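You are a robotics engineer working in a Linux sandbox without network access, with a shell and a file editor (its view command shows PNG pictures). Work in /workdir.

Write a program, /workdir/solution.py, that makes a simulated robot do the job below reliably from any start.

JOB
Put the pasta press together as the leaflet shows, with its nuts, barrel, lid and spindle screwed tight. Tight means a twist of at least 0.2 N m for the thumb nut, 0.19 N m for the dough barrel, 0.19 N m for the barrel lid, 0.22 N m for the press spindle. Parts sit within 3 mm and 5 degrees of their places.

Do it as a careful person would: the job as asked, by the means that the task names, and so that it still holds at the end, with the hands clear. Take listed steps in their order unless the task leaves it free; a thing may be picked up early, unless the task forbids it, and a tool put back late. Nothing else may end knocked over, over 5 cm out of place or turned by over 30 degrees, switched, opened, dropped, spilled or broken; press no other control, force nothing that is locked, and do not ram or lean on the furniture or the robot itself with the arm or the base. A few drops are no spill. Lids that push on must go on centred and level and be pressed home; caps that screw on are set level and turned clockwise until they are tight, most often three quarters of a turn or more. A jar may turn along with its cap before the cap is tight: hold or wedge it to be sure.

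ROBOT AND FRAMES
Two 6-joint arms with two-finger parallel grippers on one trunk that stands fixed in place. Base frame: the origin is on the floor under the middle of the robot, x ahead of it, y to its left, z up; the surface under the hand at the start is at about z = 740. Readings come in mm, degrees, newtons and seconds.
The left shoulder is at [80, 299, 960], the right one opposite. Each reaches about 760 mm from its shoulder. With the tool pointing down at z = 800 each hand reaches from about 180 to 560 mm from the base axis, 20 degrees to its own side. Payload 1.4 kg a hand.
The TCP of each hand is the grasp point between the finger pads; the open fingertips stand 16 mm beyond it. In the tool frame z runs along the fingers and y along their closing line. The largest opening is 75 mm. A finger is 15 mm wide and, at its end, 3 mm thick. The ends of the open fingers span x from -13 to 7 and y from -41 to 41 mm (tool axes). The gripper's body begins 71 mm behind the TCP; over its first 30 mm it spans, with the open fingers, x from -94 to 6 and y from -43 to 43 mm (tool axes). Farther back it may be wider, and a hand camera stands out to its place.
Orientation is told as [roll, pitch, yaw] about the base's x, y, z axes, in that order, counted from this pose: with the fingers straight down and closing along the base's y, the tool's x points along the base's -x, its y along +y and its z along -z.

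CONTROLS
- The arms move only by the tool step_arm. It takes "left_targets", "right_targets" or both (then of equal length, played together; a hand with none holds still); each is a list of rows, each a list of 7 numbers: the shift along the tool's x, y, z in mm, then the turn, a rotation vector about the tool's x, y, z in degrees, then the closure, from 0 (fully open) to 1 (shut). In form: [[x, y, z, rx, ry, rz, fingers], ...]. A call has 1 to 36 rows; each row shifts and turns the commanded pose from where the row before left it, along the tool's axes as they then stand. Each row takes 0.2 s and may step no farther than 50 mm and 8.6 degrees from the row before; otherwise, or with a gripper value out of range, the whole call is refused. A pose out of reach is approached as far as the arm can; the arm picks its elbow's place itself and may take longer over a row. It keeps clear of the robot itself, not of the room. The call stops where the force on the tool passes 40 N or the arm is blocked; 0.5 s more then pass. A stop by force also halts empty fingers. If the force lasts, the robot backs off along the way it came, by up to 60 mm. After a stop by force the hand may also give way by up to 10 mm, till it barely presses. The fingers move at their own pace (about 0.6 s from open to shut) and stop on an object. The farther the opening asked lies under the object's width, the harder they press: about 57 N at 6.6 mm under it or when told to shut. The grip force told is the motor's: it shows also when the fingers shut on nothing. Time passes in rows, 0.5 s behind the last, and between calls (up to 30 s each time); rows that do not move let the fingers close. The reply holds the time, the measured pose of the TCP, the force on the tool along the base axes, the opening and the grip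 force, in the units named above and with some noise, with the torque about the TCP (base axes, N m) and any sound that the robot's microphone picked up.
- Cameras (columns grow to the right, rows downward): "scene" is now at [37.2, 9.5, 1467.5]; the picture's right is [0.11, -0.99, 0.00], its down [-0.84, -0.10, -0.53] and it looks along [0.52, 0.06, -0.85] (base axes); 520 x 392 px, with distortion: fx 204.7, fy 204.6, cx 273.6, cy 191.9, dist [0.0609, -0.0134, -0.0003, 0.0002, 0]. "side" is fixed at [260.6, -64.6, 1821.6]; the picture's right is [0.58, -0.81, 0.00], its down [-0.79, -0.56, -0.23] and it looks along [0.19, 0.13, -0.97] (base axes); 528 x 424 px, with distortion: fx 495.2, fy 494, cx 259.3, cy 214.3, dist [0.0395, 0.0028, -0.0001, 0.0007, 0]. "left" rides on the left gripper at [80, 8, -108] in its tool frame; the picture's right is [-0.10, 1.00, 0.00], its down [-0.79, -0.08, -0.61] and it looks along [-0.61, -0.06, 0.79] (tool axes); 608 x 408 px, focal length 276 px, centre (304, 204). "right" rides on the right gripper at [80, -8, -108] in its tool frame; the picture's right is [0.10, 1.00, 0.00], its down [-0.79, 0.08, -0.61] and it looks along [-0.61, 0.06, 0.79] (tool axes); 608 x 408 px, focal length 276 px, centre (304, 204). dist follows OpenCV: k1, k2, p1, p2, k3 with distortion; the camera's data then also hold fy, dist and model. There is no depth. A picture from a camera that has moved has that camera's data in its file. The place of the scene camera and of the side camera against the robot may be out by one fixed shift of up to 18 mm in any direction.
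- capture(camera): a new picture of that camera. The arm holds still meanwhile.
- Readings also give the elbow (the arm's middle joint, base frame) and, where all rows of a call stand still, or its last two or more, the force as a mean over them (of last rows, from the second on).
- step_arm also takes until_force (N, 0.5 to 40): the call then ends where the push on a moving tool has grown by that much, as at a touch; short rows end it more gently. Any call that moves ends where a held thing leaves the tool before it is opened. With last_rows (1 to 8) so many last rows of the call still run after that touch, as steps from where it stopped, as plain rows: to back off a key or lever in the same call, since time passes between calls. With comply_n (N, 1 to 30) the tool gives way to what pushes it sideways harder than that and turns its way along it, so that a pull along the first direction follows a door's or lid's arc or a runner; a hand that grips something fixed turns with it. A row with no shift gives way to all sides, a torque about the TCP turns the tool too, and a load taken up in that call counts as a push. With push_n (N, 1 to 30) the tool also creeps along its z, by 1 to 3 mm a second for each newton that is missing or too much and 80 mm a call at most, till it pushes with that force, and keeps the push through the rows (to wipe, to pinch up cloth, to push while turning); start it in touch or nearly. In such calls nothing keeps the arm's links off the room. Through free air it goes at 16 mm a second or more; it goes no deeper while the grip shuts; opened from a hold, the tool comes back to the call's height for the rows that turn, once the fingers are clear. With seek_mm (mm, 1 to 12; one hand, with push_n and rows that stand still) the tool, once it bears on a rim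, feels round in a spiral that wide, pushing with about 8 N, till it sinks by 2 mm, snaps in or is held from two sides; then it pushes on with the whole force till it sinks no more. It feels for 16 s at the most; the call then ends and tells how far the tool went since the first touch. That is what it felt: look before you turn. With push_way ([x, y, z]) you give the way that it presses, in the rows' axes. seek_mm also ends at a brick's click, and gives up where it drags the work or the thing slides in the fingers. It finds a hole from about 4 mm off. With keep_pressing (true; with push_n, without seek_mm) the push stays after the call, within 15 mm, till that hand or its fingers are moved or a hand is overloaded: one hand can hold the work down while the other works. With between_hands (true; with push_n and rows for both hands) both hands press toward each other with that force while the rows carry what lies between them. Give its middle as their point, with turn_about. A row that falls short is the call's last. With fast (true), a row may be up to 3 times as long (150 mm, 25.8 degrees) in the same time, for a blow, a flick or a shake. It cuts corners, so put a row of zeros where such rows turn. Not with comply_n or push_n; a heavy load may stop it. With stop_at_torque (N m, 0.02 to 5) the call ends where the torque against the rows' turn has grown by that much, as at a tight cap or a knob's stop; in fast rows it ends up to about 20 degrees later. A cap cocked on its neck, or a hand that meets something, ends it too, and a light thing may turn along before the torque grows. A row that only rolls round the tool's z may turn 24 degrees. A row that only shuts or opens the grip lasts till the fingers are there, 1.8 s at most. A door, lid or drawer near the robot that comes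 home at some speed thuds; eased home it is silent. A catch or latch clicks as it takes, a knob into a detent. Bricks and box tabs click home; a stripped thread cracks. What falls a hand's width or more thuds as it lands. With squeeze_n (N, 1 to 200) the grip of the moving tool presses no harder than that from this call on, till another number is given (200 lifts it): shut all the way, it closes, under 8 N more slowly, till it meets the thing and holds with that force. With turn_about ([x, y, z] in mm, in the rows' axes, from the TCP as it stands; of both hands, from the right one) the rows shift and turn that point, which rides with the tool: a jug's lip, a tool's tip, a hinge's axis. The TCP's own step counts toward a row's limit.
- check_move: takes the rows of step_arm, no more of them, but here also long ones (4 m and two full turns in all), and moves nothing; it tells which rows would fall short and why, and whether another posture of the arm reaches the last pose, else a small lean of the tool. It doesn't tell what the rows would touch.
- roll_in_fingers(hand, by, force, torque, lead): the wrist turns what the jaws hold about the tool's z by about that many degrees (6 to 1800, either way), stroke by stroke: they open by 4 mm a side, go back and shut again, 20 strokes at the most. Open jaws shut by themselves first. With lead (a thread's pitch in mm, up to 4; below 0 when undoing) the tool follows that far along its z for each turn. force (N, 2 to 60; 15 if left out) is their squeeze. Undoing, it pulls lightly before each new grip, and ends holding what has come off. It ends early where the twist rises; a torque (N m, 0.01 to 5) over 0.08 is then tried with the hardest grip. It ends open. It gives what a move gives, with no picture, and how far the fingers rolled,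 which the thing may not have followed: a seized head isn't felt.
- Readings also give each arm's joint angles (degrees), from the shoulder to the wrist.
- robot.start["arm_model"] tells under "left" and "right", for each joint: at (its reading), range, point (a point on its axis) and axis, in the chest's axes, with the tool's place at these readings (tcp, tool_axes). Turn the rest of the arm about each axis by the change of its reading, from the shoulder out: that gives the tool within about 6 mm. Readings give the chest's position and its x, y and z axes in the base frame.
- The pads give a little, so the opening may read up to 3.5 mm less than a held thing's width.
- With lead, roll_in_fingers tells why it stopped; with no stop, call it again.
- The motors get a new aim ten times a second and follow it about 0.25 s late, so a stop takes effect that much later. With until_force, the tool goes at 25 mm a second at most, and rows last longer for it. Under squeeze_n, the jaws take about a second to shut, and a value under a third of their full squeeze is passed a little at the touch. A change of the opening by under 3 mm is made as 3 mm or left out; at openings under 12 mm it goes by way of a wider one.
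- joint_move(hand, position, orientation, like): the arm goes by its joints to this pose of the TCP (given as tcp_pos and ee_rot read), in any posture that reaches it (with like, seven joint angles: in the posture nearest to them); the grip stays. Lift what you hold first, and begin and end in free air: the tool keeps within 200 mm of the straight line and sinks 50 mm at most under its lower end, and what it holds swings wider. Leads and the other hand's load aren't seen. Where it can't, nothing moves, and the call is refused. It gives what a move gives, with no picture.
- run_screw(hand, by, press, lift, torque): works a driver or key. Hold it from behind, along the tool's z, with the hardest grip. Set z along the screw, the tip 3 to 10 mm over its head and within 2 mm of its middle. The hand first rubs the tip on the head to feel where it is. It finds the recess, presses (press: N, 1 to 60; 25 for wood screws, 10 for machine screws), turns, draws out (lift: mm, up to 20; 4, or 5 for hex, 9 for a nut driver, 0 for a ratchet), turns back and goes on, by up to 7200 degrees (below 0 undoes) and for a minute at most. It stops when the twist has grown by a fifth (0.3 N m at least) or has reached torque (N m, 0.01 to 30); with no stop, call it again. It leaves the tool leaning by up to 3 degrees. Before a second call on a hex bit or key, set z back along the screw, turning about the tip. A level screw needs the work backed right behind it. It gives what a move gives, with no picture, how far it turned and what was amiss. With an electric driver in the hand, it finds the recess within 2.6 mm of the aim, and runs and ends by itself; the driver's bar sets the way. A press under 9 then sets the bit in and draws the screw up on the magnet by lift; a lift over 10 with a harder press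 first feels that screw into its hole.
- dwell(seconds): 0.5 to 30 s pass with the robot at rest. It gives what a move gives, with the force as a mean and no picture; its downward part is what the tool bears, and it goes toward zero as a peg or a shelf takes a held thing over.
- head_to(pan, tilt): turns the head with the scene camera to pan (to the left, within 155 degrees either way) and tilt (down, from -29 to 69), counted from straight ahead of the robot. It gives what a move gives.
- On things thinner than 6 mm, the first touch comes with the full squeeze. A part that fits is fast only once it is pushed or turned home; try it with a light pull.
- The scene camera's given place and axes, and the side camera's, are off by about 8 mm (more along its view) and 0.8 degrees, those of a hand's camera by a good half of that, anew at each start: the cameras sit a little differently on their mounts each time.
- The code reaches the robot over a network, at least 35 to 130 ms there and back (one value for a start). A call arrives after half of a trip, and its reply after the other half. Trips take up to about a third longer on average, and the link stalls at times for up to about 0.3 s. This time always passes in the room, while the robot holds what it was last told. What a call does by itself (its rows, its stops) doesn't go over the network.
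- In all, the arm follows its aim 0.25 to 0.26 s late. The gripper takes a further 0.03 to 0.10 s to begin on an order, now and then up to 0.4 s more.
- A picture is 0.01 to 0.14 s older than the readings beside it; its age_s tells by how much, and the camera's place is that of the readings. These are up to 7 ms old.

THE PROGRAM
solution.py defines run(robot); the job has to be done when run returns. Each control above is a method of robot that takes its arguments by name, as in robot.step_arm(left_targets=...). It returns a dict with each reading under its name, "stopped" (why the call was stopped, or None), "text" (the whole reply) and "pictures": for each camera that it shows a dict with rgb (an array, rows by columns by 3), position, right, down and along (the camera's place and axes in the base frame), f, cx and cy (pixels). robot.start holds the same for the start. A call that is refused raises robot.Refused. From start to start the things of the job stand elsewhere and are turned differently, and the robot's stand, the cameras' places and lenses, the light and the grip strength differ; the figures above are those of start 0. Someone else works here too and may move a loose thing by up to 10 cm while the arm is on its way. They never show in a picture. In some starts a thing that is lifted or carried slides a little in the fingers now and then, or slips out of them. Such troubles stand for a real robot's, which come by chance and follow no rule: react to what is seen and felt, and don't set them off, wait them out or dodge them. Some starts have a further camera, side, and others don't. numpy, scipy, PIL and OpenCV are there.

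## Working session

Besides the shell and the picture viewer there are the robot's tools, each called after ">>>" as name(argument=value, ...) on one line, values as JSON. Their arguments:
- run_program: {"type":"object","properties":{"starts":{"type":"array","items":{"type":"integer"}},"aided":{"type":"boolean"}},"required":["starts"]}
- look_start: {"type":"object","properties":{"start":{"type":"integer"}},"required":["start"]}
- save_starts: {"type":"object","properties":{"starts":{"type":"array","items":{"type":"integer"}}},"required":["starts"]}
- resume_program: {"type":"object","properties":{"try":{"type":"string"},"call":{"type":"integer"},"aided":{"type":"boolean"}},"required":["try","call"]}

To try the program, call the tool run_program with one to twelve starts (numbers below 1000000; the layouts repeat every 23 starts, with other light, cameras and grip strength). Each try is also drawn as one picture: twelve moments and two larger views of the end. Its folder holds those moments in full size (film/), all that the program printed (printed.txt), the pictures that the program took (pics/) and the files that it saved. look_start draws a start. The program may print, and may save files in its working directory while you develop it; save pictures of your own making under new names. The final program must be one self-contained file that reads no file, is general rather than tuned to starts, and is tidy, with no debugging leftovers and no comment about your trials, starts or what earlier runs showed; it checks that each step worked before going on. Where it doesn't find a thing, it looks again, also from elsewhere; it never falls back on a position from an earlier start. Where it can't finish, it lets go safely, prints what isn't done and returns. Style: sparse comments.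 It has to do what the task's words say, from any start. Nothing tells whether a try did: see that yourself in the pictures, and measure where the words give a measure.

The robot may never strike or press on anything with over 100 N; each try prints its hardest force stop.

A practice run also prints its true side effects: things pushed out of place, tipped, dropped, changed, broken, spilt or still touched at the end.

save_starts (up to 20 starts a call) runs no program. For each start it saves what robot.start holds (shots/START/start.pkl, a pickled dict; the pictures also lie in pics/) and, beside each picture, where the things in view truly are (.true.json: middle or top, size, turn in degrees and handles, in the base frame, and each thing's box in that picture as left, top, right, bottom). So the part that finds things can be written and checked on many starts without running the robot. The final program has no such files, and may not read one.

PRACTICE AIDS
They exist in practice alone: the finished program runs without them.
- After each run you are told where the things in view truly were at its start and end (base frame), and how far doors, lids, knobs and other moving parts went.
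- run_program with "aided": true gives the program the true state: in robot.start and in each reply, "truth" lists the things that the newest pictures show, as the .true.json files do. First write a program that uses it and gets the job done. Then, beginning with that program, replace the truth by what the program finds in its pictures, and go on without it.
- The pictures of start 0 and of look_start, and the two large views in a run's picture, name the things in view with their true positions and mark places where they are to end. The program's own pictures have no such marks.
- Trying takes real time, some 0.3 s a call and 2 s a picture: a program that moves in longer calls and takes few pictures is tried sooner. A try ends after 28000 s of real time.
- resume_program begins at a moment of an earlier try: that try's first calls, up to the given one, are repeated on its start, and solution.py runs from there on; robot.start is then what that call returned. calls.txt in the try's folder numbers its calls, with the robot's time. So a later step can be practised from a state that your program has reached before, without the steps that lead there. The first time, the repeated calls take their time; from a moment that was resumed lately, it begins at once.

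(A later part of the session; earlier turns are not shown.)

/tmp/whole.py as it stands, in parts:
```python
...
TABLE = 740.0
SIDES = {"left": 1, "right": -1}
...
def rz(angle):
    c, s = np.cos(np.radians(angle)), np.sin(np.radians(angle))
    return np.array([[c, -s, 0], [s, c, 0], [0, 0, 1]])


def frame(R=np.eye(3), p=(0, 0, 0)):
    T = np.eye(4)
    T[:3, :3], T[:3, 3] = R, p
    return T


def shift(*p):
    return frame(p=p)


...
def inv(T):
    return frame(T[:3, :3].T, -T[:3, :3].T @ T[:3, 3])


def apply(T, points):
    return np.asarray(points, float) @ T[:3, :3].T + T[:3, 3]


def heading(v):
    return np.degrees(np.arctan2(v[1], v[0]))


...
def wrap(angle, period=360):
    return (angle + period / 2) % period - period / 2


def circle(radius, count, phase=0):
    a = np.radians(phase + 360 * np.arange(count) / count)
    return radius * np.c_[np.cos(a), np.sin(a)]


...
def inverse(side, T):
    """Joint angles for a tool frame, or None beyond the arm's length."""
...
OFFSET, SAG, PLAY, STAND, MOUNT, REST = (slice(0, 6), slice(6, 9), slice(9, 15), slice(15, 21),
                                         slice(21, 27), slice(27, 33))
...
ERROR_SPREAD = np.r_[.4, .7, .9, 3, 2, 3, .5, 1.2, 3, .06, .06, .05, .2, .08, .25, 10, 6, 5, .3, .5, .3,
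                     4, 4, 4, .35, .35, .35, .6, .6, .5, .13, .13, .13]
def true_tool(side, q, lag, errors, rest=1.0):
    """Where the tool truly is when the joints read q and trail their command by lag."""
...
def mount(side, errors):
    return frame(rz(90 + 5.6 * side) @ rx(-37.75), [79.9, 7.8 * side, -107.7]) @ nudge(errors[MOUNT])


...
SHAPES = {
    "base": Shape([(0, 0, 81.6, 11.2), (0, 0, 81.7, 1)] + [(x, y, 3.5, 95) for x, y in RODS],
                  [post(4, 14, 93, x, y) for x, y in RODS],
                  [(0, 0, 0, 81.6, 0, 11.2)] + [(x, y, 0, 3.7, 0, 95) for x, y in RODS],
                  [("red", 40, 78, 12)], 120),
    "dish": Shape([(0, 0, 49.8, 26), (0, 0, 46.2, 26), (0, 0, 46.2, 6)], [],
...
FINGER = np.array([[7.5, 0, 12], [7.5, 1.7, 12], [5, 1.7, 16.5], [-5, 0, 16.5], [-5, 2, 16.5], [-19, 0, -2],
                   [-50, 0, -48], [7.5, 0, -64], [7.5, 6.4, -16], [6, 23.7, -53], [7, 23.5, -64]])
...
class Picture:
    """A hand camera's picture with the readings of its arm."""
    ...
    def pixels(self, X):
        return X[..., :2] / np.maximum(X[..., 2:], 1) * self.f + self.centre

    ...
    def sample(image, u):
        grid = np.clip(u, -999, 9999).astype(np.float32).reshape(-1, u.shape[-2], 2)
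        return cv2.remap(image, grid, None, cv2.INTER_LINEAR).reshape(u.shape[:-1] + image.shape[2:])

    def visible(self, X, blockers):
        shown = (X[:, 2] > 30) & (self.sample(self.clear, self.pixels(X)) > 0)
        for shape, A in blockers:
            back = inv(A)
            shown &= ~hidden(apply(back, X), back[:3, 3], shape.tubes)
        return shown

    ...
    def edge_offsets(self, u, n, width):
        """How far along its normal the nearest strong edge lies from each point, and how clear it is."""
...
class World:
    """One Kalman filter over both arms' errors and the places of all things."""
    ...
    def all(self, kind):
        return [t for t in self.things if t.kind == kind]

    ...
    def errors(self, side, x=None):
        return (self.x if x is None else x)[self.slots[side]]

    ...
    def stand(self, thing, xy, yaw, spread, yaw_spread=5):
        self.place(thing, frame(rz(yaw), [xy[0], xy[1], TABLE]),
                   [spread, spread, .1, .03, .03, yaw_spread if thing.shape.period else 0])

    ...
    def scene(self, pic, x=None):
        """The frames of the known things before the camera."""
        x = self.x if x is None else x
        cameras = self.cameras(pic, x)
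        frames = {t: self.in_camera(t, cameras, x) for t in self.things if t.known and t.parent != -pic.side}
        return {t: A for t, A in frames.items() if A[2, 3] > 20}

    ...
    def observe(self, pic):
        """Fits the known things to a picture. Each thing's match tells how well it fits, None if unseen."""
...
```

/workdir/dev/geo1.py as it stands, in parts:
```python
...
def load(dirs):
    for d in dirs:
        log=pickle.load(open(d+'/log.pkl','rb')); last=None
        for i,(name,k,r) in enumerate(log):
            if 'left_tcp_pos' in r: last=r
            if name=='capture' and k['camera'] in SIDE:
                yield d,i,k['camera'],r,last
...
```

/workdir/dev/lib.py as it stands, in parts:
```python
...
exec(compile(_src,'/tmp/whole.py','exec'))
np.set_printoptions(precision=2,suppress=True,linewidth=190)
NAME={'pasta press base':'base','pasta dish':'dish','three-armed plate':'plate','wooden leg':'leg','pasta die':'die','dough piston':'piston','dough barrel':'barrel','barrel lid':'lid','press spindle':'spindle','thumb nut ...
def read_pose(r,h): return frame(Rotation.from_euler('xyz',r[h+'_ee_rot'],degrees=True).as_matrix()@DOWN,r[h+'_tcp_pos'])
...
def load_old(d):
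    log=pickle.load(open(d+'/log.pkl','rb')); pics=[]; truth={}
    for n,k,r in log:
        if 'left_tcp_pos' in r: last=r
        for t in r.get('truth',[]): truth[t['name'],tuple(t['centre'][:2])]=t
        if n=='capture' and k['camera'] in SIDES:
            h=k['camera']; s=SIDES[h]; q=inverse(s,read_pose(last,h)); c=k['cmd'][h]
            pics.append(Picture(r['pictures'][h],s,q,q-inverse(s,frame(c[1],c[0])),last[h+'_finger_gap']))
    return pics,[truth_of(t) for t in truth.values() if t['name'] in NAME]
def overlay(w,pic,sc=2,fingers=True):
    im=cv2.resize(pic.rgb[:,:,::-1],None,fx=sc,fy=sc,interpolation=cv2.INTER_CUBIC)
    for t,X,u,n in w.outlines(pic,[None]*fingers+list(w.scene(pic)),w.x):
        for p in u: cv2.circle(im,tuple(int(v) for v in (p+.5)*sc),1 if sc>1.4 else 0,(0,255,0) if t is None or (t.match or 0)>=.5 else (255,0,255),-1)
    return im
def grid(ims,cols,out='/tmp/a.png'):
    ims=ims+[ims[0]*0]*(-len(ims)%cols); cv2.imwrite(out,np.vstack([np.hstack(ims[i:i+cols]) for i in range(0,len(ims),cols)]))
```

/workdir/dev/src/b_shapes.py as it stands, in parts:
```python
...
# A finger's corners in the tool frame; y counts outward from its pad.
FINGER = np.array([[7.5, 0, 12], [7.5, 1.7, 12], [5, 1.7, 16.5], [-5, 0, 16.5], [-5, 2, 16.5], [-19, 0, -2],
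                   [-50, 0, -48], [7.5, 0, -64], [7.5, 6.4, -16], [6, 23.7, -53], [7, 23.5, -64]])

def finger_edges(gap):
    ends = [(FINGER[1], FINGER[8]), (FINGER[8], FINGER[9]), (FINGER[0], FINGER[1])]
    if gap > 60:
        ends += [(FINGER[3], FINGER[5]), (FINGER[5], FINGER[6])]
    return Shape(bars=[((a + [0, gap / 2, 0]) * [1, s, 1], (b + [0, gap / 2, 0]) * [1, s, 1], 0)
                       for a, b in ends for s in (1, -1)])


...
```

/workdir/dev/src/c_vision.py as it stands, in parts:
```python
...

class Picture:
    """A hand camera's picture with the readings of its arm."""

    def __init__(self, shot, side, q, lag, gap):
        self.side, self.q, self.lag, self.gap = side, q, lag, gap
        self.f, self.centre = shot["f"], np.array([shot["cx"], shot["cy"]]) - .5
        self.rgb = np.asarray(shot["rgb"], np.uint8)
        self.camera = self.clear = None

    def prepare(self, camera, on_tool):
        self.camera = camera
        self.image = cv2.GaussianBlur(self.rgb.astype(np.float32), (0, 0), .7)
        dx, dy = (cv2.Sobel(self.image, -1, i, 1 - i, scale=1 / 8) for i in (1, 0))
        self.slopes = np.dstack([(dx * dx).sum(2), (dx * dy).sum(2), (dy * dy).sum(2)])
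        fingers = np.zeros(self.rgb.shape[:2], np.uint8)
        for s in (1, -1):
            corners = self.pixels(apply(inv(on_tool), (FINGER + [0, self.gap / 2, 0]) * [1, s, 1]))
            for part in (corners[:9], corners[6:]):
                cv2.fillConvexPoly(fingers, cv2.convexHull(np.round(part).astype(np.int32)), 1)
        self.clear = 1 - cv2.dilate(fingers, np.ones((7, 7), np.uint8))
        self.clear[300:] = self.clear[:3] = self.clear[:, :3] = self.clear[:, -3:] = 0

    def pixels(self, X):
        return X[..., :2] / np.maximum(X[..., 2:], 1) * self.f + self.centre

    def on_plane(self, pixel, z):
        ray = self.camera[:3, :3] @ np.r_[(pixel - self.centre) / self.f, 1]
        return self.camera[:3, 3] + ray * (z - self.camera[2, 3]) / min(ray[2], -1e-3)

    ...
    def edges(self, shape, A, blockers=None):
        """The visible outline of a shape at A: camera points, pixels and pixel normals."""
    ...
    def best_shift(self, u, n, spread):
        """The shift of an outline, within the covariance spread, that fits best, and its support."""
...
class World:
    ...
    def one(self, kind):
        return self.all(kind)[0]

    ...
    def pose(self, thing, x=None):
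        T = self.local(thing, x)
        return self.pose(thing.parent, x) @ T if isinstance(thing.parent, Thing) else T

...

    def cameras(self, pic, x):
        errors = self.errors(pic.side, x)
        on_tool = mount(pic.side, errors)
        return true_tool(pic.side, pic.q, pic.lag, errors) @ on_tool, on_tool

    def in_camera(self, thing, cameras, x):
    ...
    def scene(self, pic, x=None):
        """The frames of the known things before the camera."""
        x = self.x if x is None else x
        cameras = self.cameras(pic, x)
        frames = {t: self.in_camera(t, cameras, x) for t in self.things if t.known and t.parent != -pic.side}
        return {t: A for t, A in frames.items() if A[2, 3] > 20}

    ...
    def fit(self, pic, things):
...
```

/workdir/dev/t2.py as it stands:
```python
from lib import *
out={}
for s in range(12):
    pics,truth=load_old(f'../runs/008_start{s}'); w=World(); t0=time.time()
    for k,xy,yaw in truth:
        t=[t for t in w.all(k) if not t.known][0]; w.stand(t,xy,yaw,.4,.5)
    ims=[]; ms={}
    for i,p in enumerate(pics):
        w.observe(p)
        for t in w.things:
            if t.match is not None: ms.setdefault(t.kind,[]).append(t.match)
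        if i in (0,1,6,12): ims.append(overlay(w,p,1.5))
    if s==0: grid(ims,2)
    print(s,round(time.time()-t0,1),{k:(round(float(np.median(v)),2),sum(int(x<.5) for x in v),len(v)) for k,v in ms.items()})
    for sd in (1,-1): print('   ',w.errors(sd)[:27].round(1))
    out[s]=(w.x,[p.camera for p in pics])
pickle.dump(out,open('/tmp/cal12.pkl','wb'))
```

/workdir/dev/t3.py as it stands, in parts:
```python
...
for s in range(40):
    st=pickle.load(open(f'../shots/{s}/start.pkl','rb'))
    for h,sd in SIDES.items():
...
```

View /tmp/a.png

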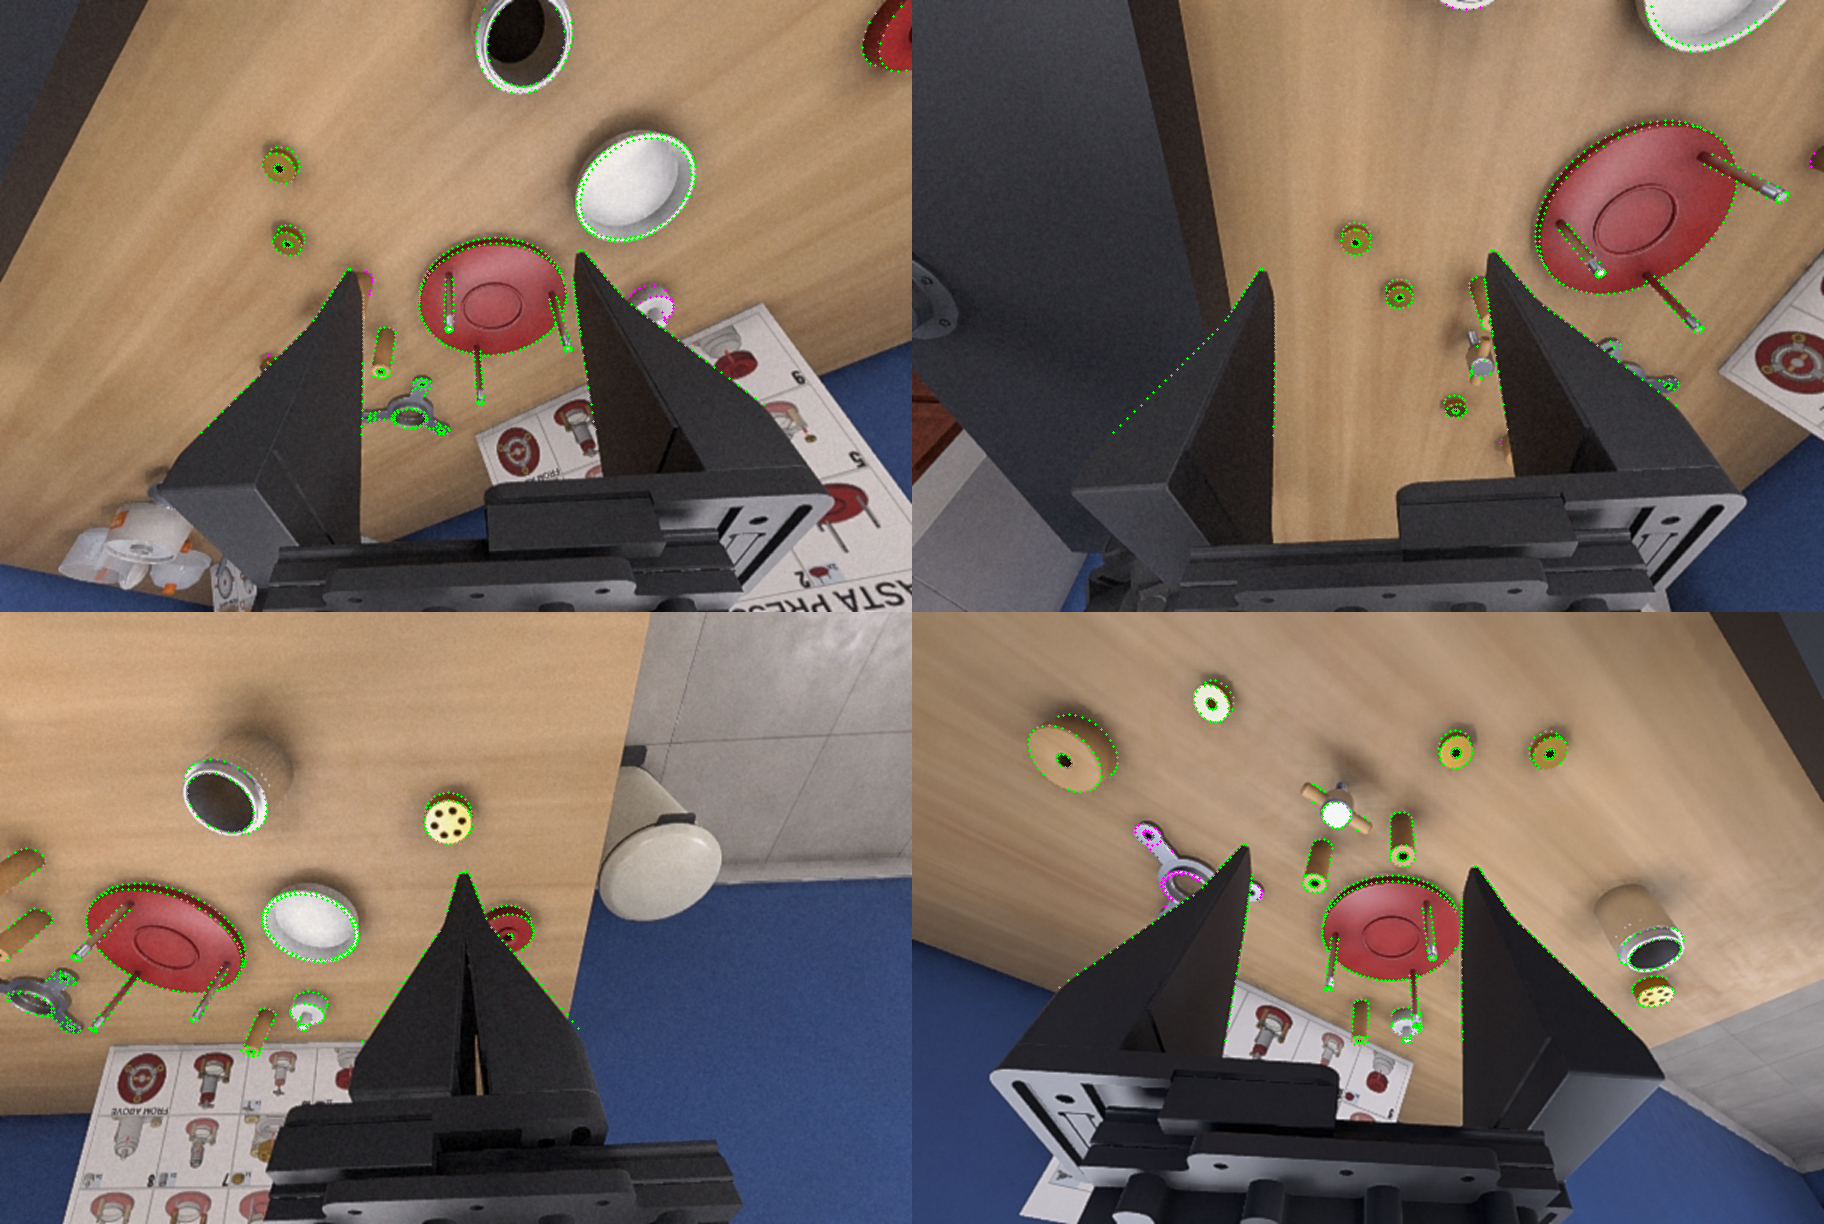

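```bash
cd /workdir/dev; export OMP_NUM_THREADS=1 OPENBLAS_NUM_THREADS=1; cat > t4.py <<'E'
from lib import *
from scipy.optimize import least_squares
from scipy.sparse import lil_matrix
groups=[]
for s in range(12):
    pics,_=load_old(f'../runs/008_start{s}')
    for sd in (1,-1): groups.append([p for p in pics if p.side==sd][2:7])
for s in range(12,40):
    st=pickle.load(open(f'../shots/{s}/start.pkl','rb'))
    for h,sd in SIDES.items(): groups.append([Picture(st['pictures'][h],sd,inverse(sd,read_pose(st,h)),np.zeros(6),74.9)])
E=[(1,8),(8,9),(0,1),(3,5),(5,6)]
obs=[];m0=[]
for gi,g in enumerate(groups):
    w=World()
    for p in g: w.observe(p)
    sd=g[0].side; e=w.errors(sd); m0.append(e[MOUNT]); A=inv(mount(sd,e))
    for p in g:
        for ei,(a,b) in enumerate(E[:5 if p.gap>60 else 3]):
            for s in (1,-1):
                t=np.linspace(.15,.85 if ei!=1 else .7,2 if ei==2 else 6)[:,None]; P=(FINGER[a]*(1-t)+FINGER[b]*t+[0,p.gap/2,0])*[1,s,1]
                u=p.pixels(apply(A,P)); d=u[-1]-u[0]; n=np.tile([-d[1],d[0]]/norm(d),(len(u),1)); off,wt=p.edge_offsets(u,n,1.5)
                for k in range(len(u)):
                    if wt[k]>.8: obs.append((gi,sd,a,b,t[k,0],s,p.gap,*(u[k]+off[k]*n[k]),*n[k]))
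O=np.array(obs); print(O.shape); gi=O[:,0].astype(int)
free=[(0,0),(0,2),(1,0),(1,1),(1,2),(8,0),(8,1),(9,0),(9,1),(3,0),(5,0),(6,0)]
def res(x):
    F=FINGER.copy()
    for k,ij in enumerate(free): F[ij]+=x[k]
    ms=x[len(free):].reshape(-1,6); As=np.array([inv(mount(g[0].side,np.r_[np.zeros(21),m,np.zeros(6)])) for g,m in zip(groups,ms)])[gi]
    P=F[O[:,2].astype(int)]*(1-O[:,4:5])+F[O[:,3].astype(int)]*O[:,4:5]; P[:,1]=(P[:,1]+O[:,6]/2)*O[:,5]
    X=np.einsum('nij,nj->ni',As[:,:3,:3],P)+As[:,:3,3]; u=X[:,:2]/X[:,2:]*275.5+[303.5,203.5]
    r=((u-O[:,7:9])*O[:,9:11]).sum(1); r=np.sign(r)*np.sqrt(np.log1p((r/.5)**2))*.5
    return np.r_[r,(ms/[3.3,3.3,4,.3,.3,.3]).ravel(),x[:len(free)]/3]
x=np.r_[np.zeros(len(free)),np.ravel(m0)]
r=least_squares(res,x,max_nfev=12); F=FINGER.copy()
for k,ij in enumerate(free): F[ij]+=r.x[k]
print(F.round(1).tolist(),np.std(res(x)[:len(O)]),np.std(r.fun[:len(O)])); ms=r.x[len(free):].reshape(-1,6); print(ms.mean(0),ms.std(0))
for ei,(a,b) in enumerate(E): k=(O[:,2]==a)&(O[:,3]==b); print(a,b,[np.round(np.mean(r.fun[:len(O)][k&(O[:,5]==s)&(O[:,1]==sd)]),2) for s in (1,-1) for sd in (1,-1)])
E
python3 t4.py
```

```text
(7105, 11)
[[8.2, 0.0, 11.4], [7.3, 2.4, 13.3], [5.0, 1.7, 16.5], [-2.1, 0.0, 16.5], [-5.0, 2.0, 16.5], [-17.9, 0.0, -2.0], [-47.8, 0.0, -48.0], [7.5, 0.0, -64.0], [8.9, 6.4, -16.0], [9.1, 21.8, -53.0], [7.0, 23.5, -64.0]] 0.3914820202791312 0.3269750029839409
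[ 0.03  0.76 -0.99 -0.01 -0.    0.  ] [2.87 2.78 4.71 0.14 0.14 0.2 ]
1 8 [np.float64(-0.01), np.float64(-0.04), np.float64(0.03), np.float64(-0.07)]
8 9 [np.float64(0.1), np.float64(0.06), np.float64(-0.07), np.float64(-0.09)]
0 1 [np.float64(-0.05), np.float64(0.12), np.float64(-0.1), np.float64(0.08)]
3 5 [np.float64(-0.15), np.float64(0.05), np.float64(-0.03), np.float64(0.15)]
5 6 [np.float64(0.26), np.float64(-0.07), np.float64(0.06), np.float64(-0.16)]
```

```bash
cd /workdir/dev; export OMP_NUM_THREADS=1 OPENBLAS_NUM_THREADS=1; python3 - <<'E'
import re
s=open('src/b_shapes.py').read()
a=s.index('FINGER = '); b=s.index('def finger_edges')
s=s[:a]+'''FINGER = np.array([[8.2, 0, 11.4], [7.3, 2.4, 13.3], [5, 1.7, 16.5], [-2.1, 0, 16.5], [-4, 2, 16.5], [-17.9, 0, -2],
                   [-47.8, 0, -48], [8.5, 0, -64], [8.9, 6.4, -16], [9.1, 21.8, -53], [8, 23.5, -64]])


'''+s[b:]
open('src/b_shapes.py','w').write(s)
E
python3 t2.py >/dev/null; cat > t5.py <<'E'
from lib import *
cal=pickle.load(open('/tmp/cal12.pkl','rb')); D={}
rng=np.random.default_rng(0)
for s in range(12):
    pics,truth=load_old(f'../runs/008_start{s}'); w=World()
    for k,xy,yaw in truth:
        t=[t for t in w.all(k) if not t.known][0]; w.stand(t,xy,yaw,.4,.5)
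    for p in pics:
        w.observe(p); L=np.log(p.image+8); C=np.dstack([L[...,0]-L[...,1],L[...,2]-L[...,1],L[...,1]]); back=inv(p.camera); fr=w.scene(p)
        G=apply(back,np.c_[rng.uniform(230,700,1500),rng.uniform(-450,400,1500),np.full(1500,TABLE)]); G=G[p.visible(G,[])]
        if len(G)<30: continue
        ref=np.median(p.sample(C,p.pixels(G)),0); G=G[p.visible(G,[(t.shape,A) for t,A in fr.items()])]; D.setdefault('table',[]).extend(p.sample(C,p.pixels(G[:60]))-ref); D.setdefault('ref',[]).append(ref)
        for t,A in fr.items():
            if (t.match or 0)<.6: continue
            for i,(c,r0,r1,z) in enumerate(t.shape.patches):
                a=rng.uniform(0,6.3,20); r=np.sqrt(rng.uniform(r0**2,r1**2,20)); X=apply(A,np.c_[r*np.cos(a),r*np.sin(a),0*a+z]); X=X[p.visible(X,[(o.shape,B) for o,B in fr.items() if o is not t])]
                if len(X): D.setdefault(f'{t.kind}-{c}',[]).extend(p.sample(C,p.pixels(X))-ref)
for k,v in D.items():
    v=np.array(v); print(f'{k:14s}',*[np.percentile(v[:,i],[2,15,50,85,98]) for i in range(3)])
E
python3 t5.py
```

```text
table          [-0.08 -0.01 -0.    0.01  0.04] [-0.05 -0.03 -0.    0.02  0.16] [-0.41 -0.1   0.01  0.09  0.16]
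ref            [0.09 0.17 0.2  0.24 0.27] [-0.36 -0.32 -0.29 -0.22 -0.2 ] [4.84 4.93 5.02 5.12 5.19]
base-red       [0.14 0.39 0.66 0.78 0.87] [0.08 0.24 0.27 0.29 0.32] [-1.09 -0.93 -0.77 -0.45 -0.17]
dish-white     [-0.27 -0.2  -0.19 -0.18 -0.17] [0.22 0.25 0.26 0.29 0.31] [-0.05  0.14  0.35  0.46  0.54]
leg-wood       [-0.03 -0.    0.01  0.02  0.04] [-0.09 -0.06 -0.04 -0.01  0.04] [-0.08  0.03  0.13  0.19  0.25]
leg-dark       [0.05 0.08 0.14 0.21 0.29] [-0.55 -0.43 -0.29 -0.18 -0.1 ] [-1.77 -1.4  -0.92 -0.46 -0.2 ]
plate-steel    [-0.23 -0.2  -0.18 -0.12 -0.07] [0.18 0.24 0.3  0.35 0.42] [-0.79 -0.54 -0.21  0.13  0.43]
nut-brass      [-0.23 -0.16  0.01  0.03  0.06] [-0.51 -0.44 -0.36 -0.16  0.2 ] [-0.72 -0.42  0.03  0.47  0.57]
nut-dark       [-0.01  0.08  0.2   0.33  0.46] [-1.12 -0.88 -0.67 -0.48 -0.22] [-2.05 -1.66 -1.24 -0.84 -0.5 ]
barrel-steel   [-0.22 -0.19 -0.17 -0.12 -0.07] [0.16 0.22 0.27 0.31 0.35] [-0.31 -0.07  0.13  0.29  0.43]
barrel-dark    [-0.2  -0.18 -0.15 -0.08  0.01] [0.02 0.19 0.28 0.31 0.35] [-1.15 -0.95 -0.78 -0.5  -0.1 ]
lid-red        [0.36 0.57 0.79 0.92 1.06] [0.16 0.25 0.28 0.3  0.32] [-1.58 -1.13 -0.95 -0.64 -0.36]
spindle-steel  [-0.28 -0.24 -0.2  -0.19 -0.13] [0.21 0.28 0.31 0.41 0.48] [-0.63 -0.37  0.33  0.53  0.63]
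die-brass      [-0.26 -0.18 -0.01  0.02  0.05] [-0.5  -0.44 -0.32 -0.03  0.22] [-0.77 -0.43  0.07  0.44  0.53]
piston-white   [-0.26 -0.19 -0.18 -0.16 -0.14] [0.23 0.25 0.27 0.28 0.3 ] [-0.12  0.14  0.35  0.43  0.5 ]
holder-wood    [0.   0.01 0.02 0.03 0.03] [-0.09 -0.08 -0.06 -0.04 -0.02] [-0.02  0.03  0.09  0.14  0.18]
holder-dark    [0.05 0.09 0.14 0.21 0.29] [-0.51 -0.41 -0.28 -0.18 -0.11] [-1.86 -1.59 -1.17 -0.64 -0.33]
```

```bash
cd /workdir/dev; export OMP_NUM_THREADS=1 OPENBLAS_NUM_THREADS=1; python3 - <<'E'
s=open('src/c_vision.py').read()
s=s.replace('''        self.rgb = np.asarray(shot["rgb"], np.uint8)
        self.camera = self.clear = None

    def prepare(self, camera, on_tool):
        self.camera = camera
        self.image = cv2.GaussianBlur(self.rgb.astype(np.float32), (0, 0), .7)
        dx, dy = (cv2.Sobel(self.image, -1, i, 1 - i, scale=1 / 8) for i in (1, 0))
        self.slopes = np.dstack([(dx * dx).sum(2), (dx * dy).sum(2), (dy * dy).sum(2)])
        fingers = np.zeros(self.rgb.shape[:2], np.uint8)
''','''        self.image = cv2.GaussianBlur(np.float32(shot["rgb"][:300]), (0, 0), .7)  # below lies the gripper
        dx, dy = (cv2.Sobel(self.image, -1, i, 1 - i, scale=1 / 8) for i in (1, 0))
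        self.slopes = np.dstack([(dx * dx).sum(2), (dx * dy).sum(2), (dy * dy).sum(2)])
        self.camera = self.clear = self.maps = None

    def prepare(self, camera, on_tool):
        self.camera = camera
        fingers = np.zeros(self.image.shape[:2], np.uint8)
''').replace("self.clear[300:] = self.clear[:3]","self.clear[-3:] = self.clear[:3]")
s=s.replace('''    def pixels(self, X):''','''    def colour(self, name):
        """How much each pixel is of that colour, from 0 to 255, judged against the table's."""
        if self.maps is None:
            log = np.log(self.image + 8)
            tones = np.dstack([log[..., 0] - log[..., 1], log[..., 2] - log[..., 1], log[..., 1]])
            wooden = (tones[..., 0] - tones[..., 1] > .22) & (tones[..., 1] < -.1) & (self.clear > 0)
            a, b, light = cv2.split(tones - np.median(tones[wooden] if wooden.any() else tones[0], 0))
            grey = ramp(b - a, .2, .4)
            maps = dict(red=ramp(a, .15, .35), steel=grey * ramp(light, -1.3, -.9), white=grey * ramp(light, -.2, .05),
                        brass=ramp(-b - 1.4 * a, .12, .25), dark=ramp(-light, .2, .55),
                        wood=ramp(-np.hypot(a, b), -.2, -.1) * ramp(light, -.6, -.35))
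            self.maps = {key: np.uint8(255 * value) for key, value in maps.items()}
        return self.maps[name]

    def from_above(self, image, z):
        """The picture laid on the level plane at height z, in the cells of the table's map."""
        back = inv(self.camera) @ shift(*MAP_CORNER, z) @ np.diag([CELL, CELL, 1, 1])
        K = np.array([[self.f, 0, self.centre[0]], [0, self.f, self.centre[1]], [0, 0, 1]])
        flat = cv2.warpPerspective(image, K @ back[:3, [1, 0, 3]], MAP_SIZE[::-1],
                                   flags=cv2.INTER_LINEAR | cv2.WARP_INVERSE_MAP)
        depth = back[2, 0] * np.arange(MAP_SIZE[0])[:, None] + back[2, 1] * np.arange(MAP_SIZE[1]) + back[2, 3]
        return np.float32(flat) * ((depth > 30) & (depth < 600))

    def pixels(self, X):''')
s=s.replace('''class Picture:''','''MAP_CORNER, MAP_SIZE, CELL = np.array([100.0, -760.0]), (400, 700), 2.0


def ramp(value, low, high):
    return np.clip((value - low) / (high - low), 0, 1)


class Picture:''')
open('src/c_vision.py','w').write(s)
s=open('lib.py').read().replace("cv2.resize(pic.rgb[:,:,::-1]","cv2.resize(np.uint8(pic.image[:,:,::-1])")
open('lib.py','w').write(s)
E
cat > src/d_finding.py <<'E'


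# ---------------------------------------------------------------- finding things

def annulus(inner, outer):
    reach = int(outer / CELL) + 1
    r = CELL * np.hypot(*np.mgrid[-reach:reach + 1, -reach:reach + 1])
    kernel = np.float32(ramp(r - inner, -1, 1) * ramp(outer - r, -1, 1) if inner else ramp(outer - r, -1, 1))
    return kernel / kernel.sum()


def hints(pic, shape):
    """Places on the table where the picture has the colours of a shape."""
    def share(name, inner, outer, z):
        kernel = annulus(inner, outer)
        seen = cv2.filter2D(pic.from_above(pic.clear, TABLE + z), -1, kernel)
        return cv2.filter2D(pic.from_above(pic.colour(name) * pic.clear, TABLE + z), -1, kernel) / (255 * np.maximum(seen, .7))

    score = np.prod([share(*patch) for patch in shape.patches], 0)
    name, _, outer, z = shape.patches[0]
    if name != "wood":
        score *= 1 - .9 * share(name, 1.2 * outer + 7, 1.2 * outer + 15, z)
    score = cv2.GaussianBlur(score, (0, 0), 1)
    cells = np.argwhere((score == cv2.dilate(score, np.ones((13, 13)))) & (score > .25))
    return sorted(((score[tuple(c)], MAP_CORNER + CELL * c) for c in cells), key=lambda hint: -hint[0])[:8]


def likeness(world, pic, shape, T, slack, frames):
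    """How well a shape near the frame T explains a picture, with the shift that it asks for; None if unseen."""
    A = inv(pic.camera) @ T
    middle = apply(A, [[0, 0, shape.patches[0][3]]])
    if not 40 < middle[0, 2] < 600 or norm(pic.pixels(middle) - pic.centre) > 330:
        return None
    X, u, n = pic.edges(shape, A)
    blockers = world.blockers(frames, A, shape)
    shown = pic.visible(X, blockers)
    if shown.mean() < .65:
        return None
    step, support = pic.best_shift(u[shown], n[shown], np.eye(2) * (slack * pic.f / middle[0, 2]) ** 2)
    shares = []
    for name, inner, outer, z in shape.patches:
        spots = np.vstack([circle(inner + (outer - inner) * k, 12, 60 * k) for k in (.2, .5, .8)])
        X = apply(A, np.c_[spots, np.full(len(spots), z)])
        X = X[pic.visible(X, blockers)]
        if len(X) < 6:
            return None
        shares.append(pic.sample(pic.colour(name), pic.pixels(X) + step).mean() / 255)
    top = apply(pic.camera, middle[0])
    return max(support, 0) * (.25 + .75 * min(shares)), (pic.on_plane(pic.pixels(middle)[0] + step, top[2]) - top)[:2]


def standing(xy, yaw=0):
    return frame(rz(yaw), [xy[0], xy[1], TABLE])


def candidates(world, pics, kind, slack):
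    """Likely places of one kind of part, as (score, xy, yaw), judged in all pictures."""
    shape, found = SHAPES[kind], []
    scenes = [(pic, world.scene(pic)) for pic in pics]
    taken = [(world.pose(t)[:2, 3], min(t.shape.radius, 82 if t.kind == "base" else 30)) for t in world.things
             if t.known and t.parent is None]
    tried = []
    for _, xy, pic in sorted(((*hint, pic) for pic in pics for hint in hints(pic, shape)), key=lambda h: -h[0]):
        if any(norm(xy - p) < r for p, r in taken) or sum(norm(xy - p) < 6 + slack for p in tried) > bool(shape.period):
            continue
        tried.append(xy)
        yaws = np.arange(0, shape.period or 1, 6 if kind == "plate" else 12)
        first = [(*fit, yaw) for yaw in yaws if (fit := likeness(world, pic, shape, standing(xy, yaw), 2.5, {}))]
        score, step, yaw = max(first, key=lambda f: f[0], default=(0, 0, 0))
        if score < .2:
            continue
        xy = xy + step
        fits = [fit for view, frames in scenes
                if (fit := likeness(world, view, shape, standing(xy, yaw), slack, frames))]
        if fits:
            scores = np.array([fit[0] for fit in fits])
            step = np.average([fit[1] for fit in fits], 0, scores ** 3 + 1e-9)
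            found.append(((scores ** 2).sum() / (scores.sum() + .1) * min(1, .3 + np.mean(scores > .2)), xy + step, yaw))
    return found


def locate(world, pics, slack, least=.3):
    """Gives the things whose places are not known the best free candidates."""
    kinds = {t.kind for t in world.things if not t.known and t.kind != "base"}
    found = [(*c, kind) for kind in kinds for c in candidates(world, pics, kind, slack)]
    taken = []
    for score, xy, yaw, kind in sorted(found, key=lambda c: -c[0]):
        radius = min(SHAPES[kind].radius, 33)
        missing = [t for t in world.all(kind) if not t.known]
        TRACE("candidate", kind, round(score, 2), xy, yaw)
        if missing and score > least and all(norm(xy - p) > .8 * (r + radius) for p, r in taken):
            world.stand(missing[0], xy, yaw, slack + 1)
            taken.append((xy, radius))


def locate_base(world, pics, slack):
    """Finds the base by its red disc and tries each turn of its rods."""
    base = world.one("base")
    base.known = False
    spots = sorted(((*hint, pic) for pic in pics for hint in hints(pic, base.shape)), key=lambda h: -h[0])
    for _, xy, pic in spots[:5]:
        fits = []
        for yaw in range(0, 120, 10):
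            world.stand(base, xy, yaw, slack)
            fits.append((world.fit(pic, [base])[2][base], yaw))
        match, yaw = max(fits)
        TRACE("base", xy, fits)
        if match > .7:
            world.stand(base, xy, yaw, slack)
            world.observe(pic)
            return True
    base.known = False
    return False


def calibrate(world, pics):
    """Learns the arms' errors and the parts' places together from the survey."""
    for pic in pics:
        world.observe(pic)
    if not locate_base(world, pics, 25):
        return
    for slack, least in ((4, .45), (2, .3), (1.5, None)):
        for pic in sorted(pics, key=lambda pic: norm(pic.camera[:3, 3] - world.pose(world.one("base"))[:3, 3])):
            world.observe(pic)
        for pic in pics:
            pic.prepare(*world.cameras(pic, world.x, True))
        if least:
            locate(world, pics, slack, least)
            world.doubt(.3)
E
python3 - <<'E'
s=open('/workdir/dev/src/c_vision.py').read()
s=s.replace('''    def cameras(self, pic, x):
        errors = self.errors(pic.side, x)
        on_tool = mount(pic.side, errors)
        return true_tool(pic.side, pic.q, pic.lag, errors) @ on_tool, on_tool
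''','''    def doubt(self, share):
        """Takes back some certainty before the same pictures are used again."""
        for slot in self.slots.values():
            self.P[slot, slot] += (share * ERROR_SPREAD) ** 2

    def cameras(self, pic, x):
        errors = self.errors(pic.side, x)
        on_tool = mount(pic.side, errors)
        return true_tool(pic.side, pic.q, pic.lag, errors) @ on_tool, on_tool
''')
s=s.replace('''        x = self.x if x is None else x
        cameras = self.cameras(pic, x)
        frames =''','''        cameras = (pic.camera, pic.on_tool) if x is None else self.cameras(pic, x)
        frames =''').replace("        self.camera = camera\n","        self.camera, self.on_tool = camera, on_tool\n").replace("self.camera = self.clear =","self.camera = self.on_tool = self.clear =")
open('/workdir/dev/src/c_vision.py','w').write(s)
s=open('/workdir/dev/src/d_finding.py').read()
s=s.replace('''        for pic in pics:
            pic.prepare(*world.cameras(pic, world.x, True))
        if least:
            locate(world, pics, slack, least)
            world.doubt(.3)
''','''        if least:
            for pic in pics:
                world.observe(pic)
            locate(world, pics, slack, least)
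            world.doubt(.3)
''')
open('/workdir/dev/src/d_finding.py','w').write(s)
s=open('/workdir/dev/lib.py').read()
s=s.replace("np.set_print","TR=[]\ndef TRACE(*a): TR.append(a)\nnp.set_print")
open('/workdir/dev/lib.py','w').write(s)
E
cat > t6.py <<'E'
from lib import *
for s in map(int,sys.argv[1:]):
    pics,truth=load_old(f'../runs/008_start{s}'); pics=[p for p in pics if p.gap>70]; w=World(); t0=time.time(); TR.clear()
    calibrate(w,pics)
    est=[(t.kind,w.pose(t)) for t in w.things if t.known]
    A=np.array([[T[:2,3],min((xy for k2,xy,_ in truth if k2==k),key=lambda p:norm(p-T[:2,3]))] for k,T in est])
    good=norm(A[:,0]-A[:,1],axis=1)<25; m=A[good].mean(0); a,b=A[good,0]-m[0],A[good,1]-m[1]; th=np.degrees(np.arctan2((a[:,0]*b[:,1]-a[:,1]*b[:,0]).sum(),(a*b).sum()))
    al=lambda p:(np.asarray(p)-m[0])@rz(th)[:2,:2].T+m[1]; err=norm(al(A[:,0])-A[:,1],axis=1)
    ye={k:round(wrap(heading(T[:,0])+th-[y for k2,_,y in truth if k2==k][0],SHAPES[k].period),1) for k,T in est if SHAPES[k].period}
    print(s,'t',round(time.time()-t0),'missing',[t.kind for t in w.things if not t.known],'gauge',m[1]-m[0],round(th,2),'err',err.max().round(1),[(k,e.round(1)) for (k,_),e in zip(est,err) if e>1.5],{k:float(v) for k,v in ye.items()})
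    tp={};fp={}
    for t in TR:
        if t[0]=='candidate':
            hit=[i for i,(k,xy,_) in enumerate(truth) if k==t[1] and norm(al(t[3])-xy)<12]
            if hit: tp[t[1],hit[0]]=max(tp.get((t[1],hit[0]),0),t[2])
            else:
                near=min(truth,key=lambda u:norm(al(t[3])-u[1])); key=t[1]+'@'+(near[0] if norm(al(t[3])-near[1])<45 else str(t[3].round())); fp[key]=max(fp.get(key,0),t[2])
    print('    low true',[(k[0],float(v)) for k,v in sorted(tp.items(),key=lambda kv:kv[1])[:4]],'high false',[(k,float(v)) for k,v in sorted(fp.items(),key=lambda kv:-kv[1])[:4]])
E
(python3 t6.py 0 1 2 3 4 5 > /tmp/o1 2>&1 & python3 t6.py 6 7 8 9 10 11 > /tmp/o2 2>&1; wait); cat /tmp/o1 /tmp/o2
```

```text
0 t 20 missing [] gauge [-1.65 -5.31] 0.3 err 1.2 [] {'base': 0.0, 'plate': 0.4, 'spindle': 0.3}
    low true [('leg', 0.54), ('nut', 0.56), ('plate', 0.56), ('piston', 0.6)] high false [('spindle@[ 631. -751.]', 0.38), ('spindle@piston', 0.36), ('spindle@[ 526. -153.]', 0.36), ('die@[ 564. -490.]', 0.35)]
1 t 20 missing [] gauge [-2.91 -3.76] -0.24 err 1.8 [('spindle', np.float64(1.8))] {'base': -0.5, 'plate': 0.2, 'spindle': 0.3}
    low true [('spindle', 0.5), ('leg', 0.57), ('plate', 0.59), ('leg', 0.6)] high false [('spindle@[896. -54.]', 0.39), ('spindle@[897. -56.]', 0.37), ('spindle@[ 894. -166.]', 0.35), ('spindle@[ 545. -237.]', 0.35)]
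2 t 20 missing ['holder'] gauge [-5.23 -1.11] 0.02 err 1.3 [] {'base': -0.2, 'plate': -0.3, 'spindle': 55.8}
    low true [('spindle', 0.46), ('nut', 0.5), ('nut', 0.55), ('nut', 0.58)] high false [('spindle@[904. -54.]', 0.4), ('spindle@[ 828. -276.]', 0.4), ('spindle@[ 833. -277.]', 0.35), ('nut@die', 0.32)]
3 t 19 missing [] gauge [ 4.13 -4.63] -0.26 err 2.1 [('plate', np.float64(2.1))] {'base': 0.3, 'plate': 0.2, 'spindle': 0.2}
    low true [('leg', 0.44), ('holder', 0.54), ('plate', 0.54), ('leg', 0.61)] high false [('spindle@[883. 122.]', 0.41), ('spindle@[886. 144.]', 0.37), ('spindle@[ 600. -325.]', 0.36), ('spindle@[728. -79.]', 0.36)]
4 t 20 missing [] gauge [ 4.88 -3.06] 0.09 err 1.7 [('plate', np.float64(1.6)), ('nut', np.float64(1.7))] {'base': 0.2, 'plate': -0.0, 'spindle': 22.5}
    low true [('plate', 0.51), ('leg', 0.55), ('barrel', 0.61), ('piston', 0.62)] high false [('spindle@[ 598. -679.]', 0.43), ('die@[ 561. -495.]', 0.4), ('spindle@[910. -27.]', 0.39), ('spindle@[895. 139.]', 0.38)]
5 t 20 missing ['leg'] gauge [ 1.79 -3.92] -0.97 err 2.6 [('nut', np.float64(2.6))] {'base': -0.0, 'plate': -0.3, 'spindle': -0.3}
    low true [('plate', 0.53), ('nut', 0.54), ('die', 0.55), ('piston', 0.55)] high false [('spindle@[721. -53.]', 0.42), ('die@[ 569. -535.]', 0.37), ('die@[ 569. -536.]', 0.37), ('barrel@barrel', 0.32)]
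6 t 20 missing ['holder'] gauge [-4.73  0.08] 0.42 err 1.8 [('die', np.float64(1.8))] {'base': -1.0, 'plate': 0.2, 'spindle': -0.8}
    low true [('plate', 0.49), ('piston', 0.56), ('leg', 0.61), ('nut', 0.62)] high false [('spindle@[912. -71.]', 0.41), ('spindle@[ 728. -183.]', 0.39), ('nut@die', 0.37), ('spindle@leg', 0.36)]
7 t 19 missing [] gauge [ 3.12 -1.42] -0.15 err 2.2 [('nut', np.float64(2.2))] {'base': -0.0, 'plate': -0.2, 'spindle': 0.9}
    low true [('nut', 0.48), ('plate', 0.51), ('leg', 0.57), ('piston', 0.6)] high false [('spindle@[903. 210.]', 0.43), ('die@[ 558. -444.]', 0.41), ('spindle@[463. -99.]', 0.39), ('spindle@[ 634. -714.]', 0.37)]
8 t 20 missing [] gauge [ 1.67 -0.65] -0.15 err 2.6 [('plate', np.float64(1.6)), ('spindle', np.float64(2.6))] {'base': 0.3, 'plate': 0.3, 'spindle': -18.4}
    low true [('spindle', 0.49), ('die', 0.52), ('nut', 0.58), ('plate', 0.6)] high false [('spindle@[ 631. -663.]', 0.43), ('spindle@[ 679. -760.]', 0.39), ('spindle@nut', 0.37), ('die@[ 606. -491.]', 0.36)]
9 t 19 missing [] gauge [ 4.97 -4.74] 0.17 err 1.6 [('nut', np.float64(1.6))] {'base': -0.7, 'plate': 0.4, 'spindle': 0.0}
    low true [('plate', 0.52), ('barrel', 0.56), ('leg', 0.59), ('leg', 0.6)] high false [('spindle@[ 637. -751.]', 0.43), ('spindle@[ 596. -664.]', 0.4), ('die@[ 561. -490.]', 0.39), ('spindle@[842. 393.]', 0.38)]
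10 t 23 missing [] gauge [ 3.48 -0.89] 0.24 err 1.8 [('nut', np.float64(1.8)), ('barrel', np.float64(1.5))] {'base': -7.4, 'plate': 3.8, 'spindle': -0.8}
    low true [('plate', 0.46), ('leg', 0.46), ('spindle', 0.49), ('piston', 0.6)] high false [('spindle@[877. 386.]', 0.37), ('spindle@[ 673. -764.]', 0.36), ('nut@die', 0.35), ('spindle@[565. -98.]', 0.35)]
11 t 19 missing [] gauge [8.48 0.08] -0.18 err 1.3 [] {'base': 0.2, 'plate': 0.3, 'spindle': -1.7}
    low true [('leg', 0.55), ('nut', 0.62), ('holder', 0.62), ('plate', 0.63)] high false [('dish@dish', 0.64), ('lid@lid', 0.48), ('nut@nut', 0.4), ('die@[ 562. -545.]', 0.39)]
```

```bash
cd /workdir/dev; export OMP_NUM_THREADS=1 OPENBLAS_NUM_THREADS=1; cat > t7.py <<'E'
from lib import *
s=int(sys.argv[1]); pics,truth=load_old(f'../runs/008_start{s}'); pics=[p for p in pics if p.gap>70]; w=World()
ims=[]; ob=w.observe
def spy(p):
    ob(p); b=w.one('base')
    if b.known: print(pics.index(p),np.round(b.match or -1,2),w.x[b.slot].round(1),heading(w.pose(b)[:,0]).round(1),np.sqrt(w.P.diagonal()[b.slot]).round(1),[(t.kind,round(t.match,2)) for t in w.things if t.match is not None and t.match<.6]); ims.append(overlay(w,p,1))
w.observe=spy
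calibrate(w,pics)
print([t for t in TR if t[0]=='base'],[t for t in truth if t[0]=='base'])
grid(ims[:12],3)
E
python3 t7.py 10 | cut -c1-400 | sed -n '1,22p;$p'
```

```text
10 0.85 [600.2  61.1 740.   -0.    0.    6. ] 86.0 [10.8 12.7  0.1  0.   0.   2.3] []
7 0.66 [597.8  65.4 740.   -0.    0.    7.4] 87.4 [7.4 8.1 0.1 0.  0.  1.7] []
8 0.64 [598.4  63.9 740.    0.    0.    7.1] 87.1 [7.3 6.3 0.1 0.  0.  0.7] []
17 0.59 [598.4  66.  740.    0.    0.    7.4] 87.4 [7.2 5.7 0.1 0.  0.  0.6] [('base', np.float32(0.59))]
6 0.62 [596.8  66.3 740.   -0.    0.    7.5] 87.5 [7.  5.5 0.1 0.  0.  0.5] []
16 0.74 [596.2  65.4 740.   -0.    0.    7.2] 87.2 [7.  5.4 0.1 0.  0.  0.5] []
1 0.72 [596.5  64.8 740.   -0.    0.    7.1] 87.1 [7.  5.4 0.1 0.  0.  0.4] []
15 0.67 [596.   63.9 740.   -0.    0.    7. ] 87.0 [6.9 5.3 0.1 0.  0.  0.4] []
0 0.74 [596.1  63.8 740.   -0.    0.    7.1] 87.1 [6.9 5.3 0.1 0.  0.  0.4] []
10 0.84 [596.   63.7 740.   -0.    0.    7.1] 87.1 [6.9 5.3 0.1 0.  0.  0.4] []
5 0.7 [595.8  63.8 740.   -0.    0.    7.1] 87.1 [6.9 5.3 0.1 0.  0.  0.4] []
9 0.82 [595.9  64.  740.   -0.    0.    7.1] 87.1 [6.9 5.3 0.1 0.  0.  0.4] []
2 0.75 [595.9  64.1 740.   -0.    0.    7.1] 87.1 [6.9 5.3 0.1 0.  0.  0.4] []
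11 0.85 [595.9  64.2 740.   -0.    0.    7.1] 87.1 [6.9 5.3 0.1 0.  0.  0.4] []
4 0.67 [595.8  64.3 740.   -0.    0.    7.2] 87.2 [6.9 5.3 0.1 0.  0.  0.4] []
14 0.86 [595.6  64.2 740.   -0.    0.    7.2] 87.2 [6.9 5.3 0.1 0.  0.  0.4] []
3 0.71 [595.5  64.1 740.   -0.    0.    7.2] 87.2 [6.9 5.3 0.1 0.  0.  0.4] []
12 0.8 [595.3  64.  740.   -0.    0.    7.2] 87.2 [6.9 5.2 0.1 0.  0.  0.4] []
13 -1 [595.3  64.  740.   -0.    0.    7.2] 87.2 [6.9 5.2 0.1 0.  0.  0.4] []
0 0.73 [595.3  64.  740.   -0.    0.    7.2] 87.2 [6.9 5.2 0.1 0.  0.  0.4] []
1 0.69 [595.4  63.9 740.   -0.    0.    7.2] 87.2 [6.9 5.2 0.1 0.  0.  0.4] []
2 0.74 [595.4  63.9 740.   -0.    0.    7.2] 87.2 [6.9 5.2 0.1 0.  0.  0.4] []
[('base', array([574.,  58.]), [(np.float32(0.6657325), 0), (np.float32(0.35833806), 10), (np.float32(0.5805451), 20), (np.float32(0.54461944), 30), (np.float32(0.50805926), 40), (np.float32(0.4991883), 50), (np.float32(0.5587026), 60), (np.float32(0.5756221), 70), (np.float32(0.84757936), 80), (np.float32(0.69879496), 90), (np.float32(0.74472696), 100), (np.float32(0.71772325), 110)])] [('base', 
```

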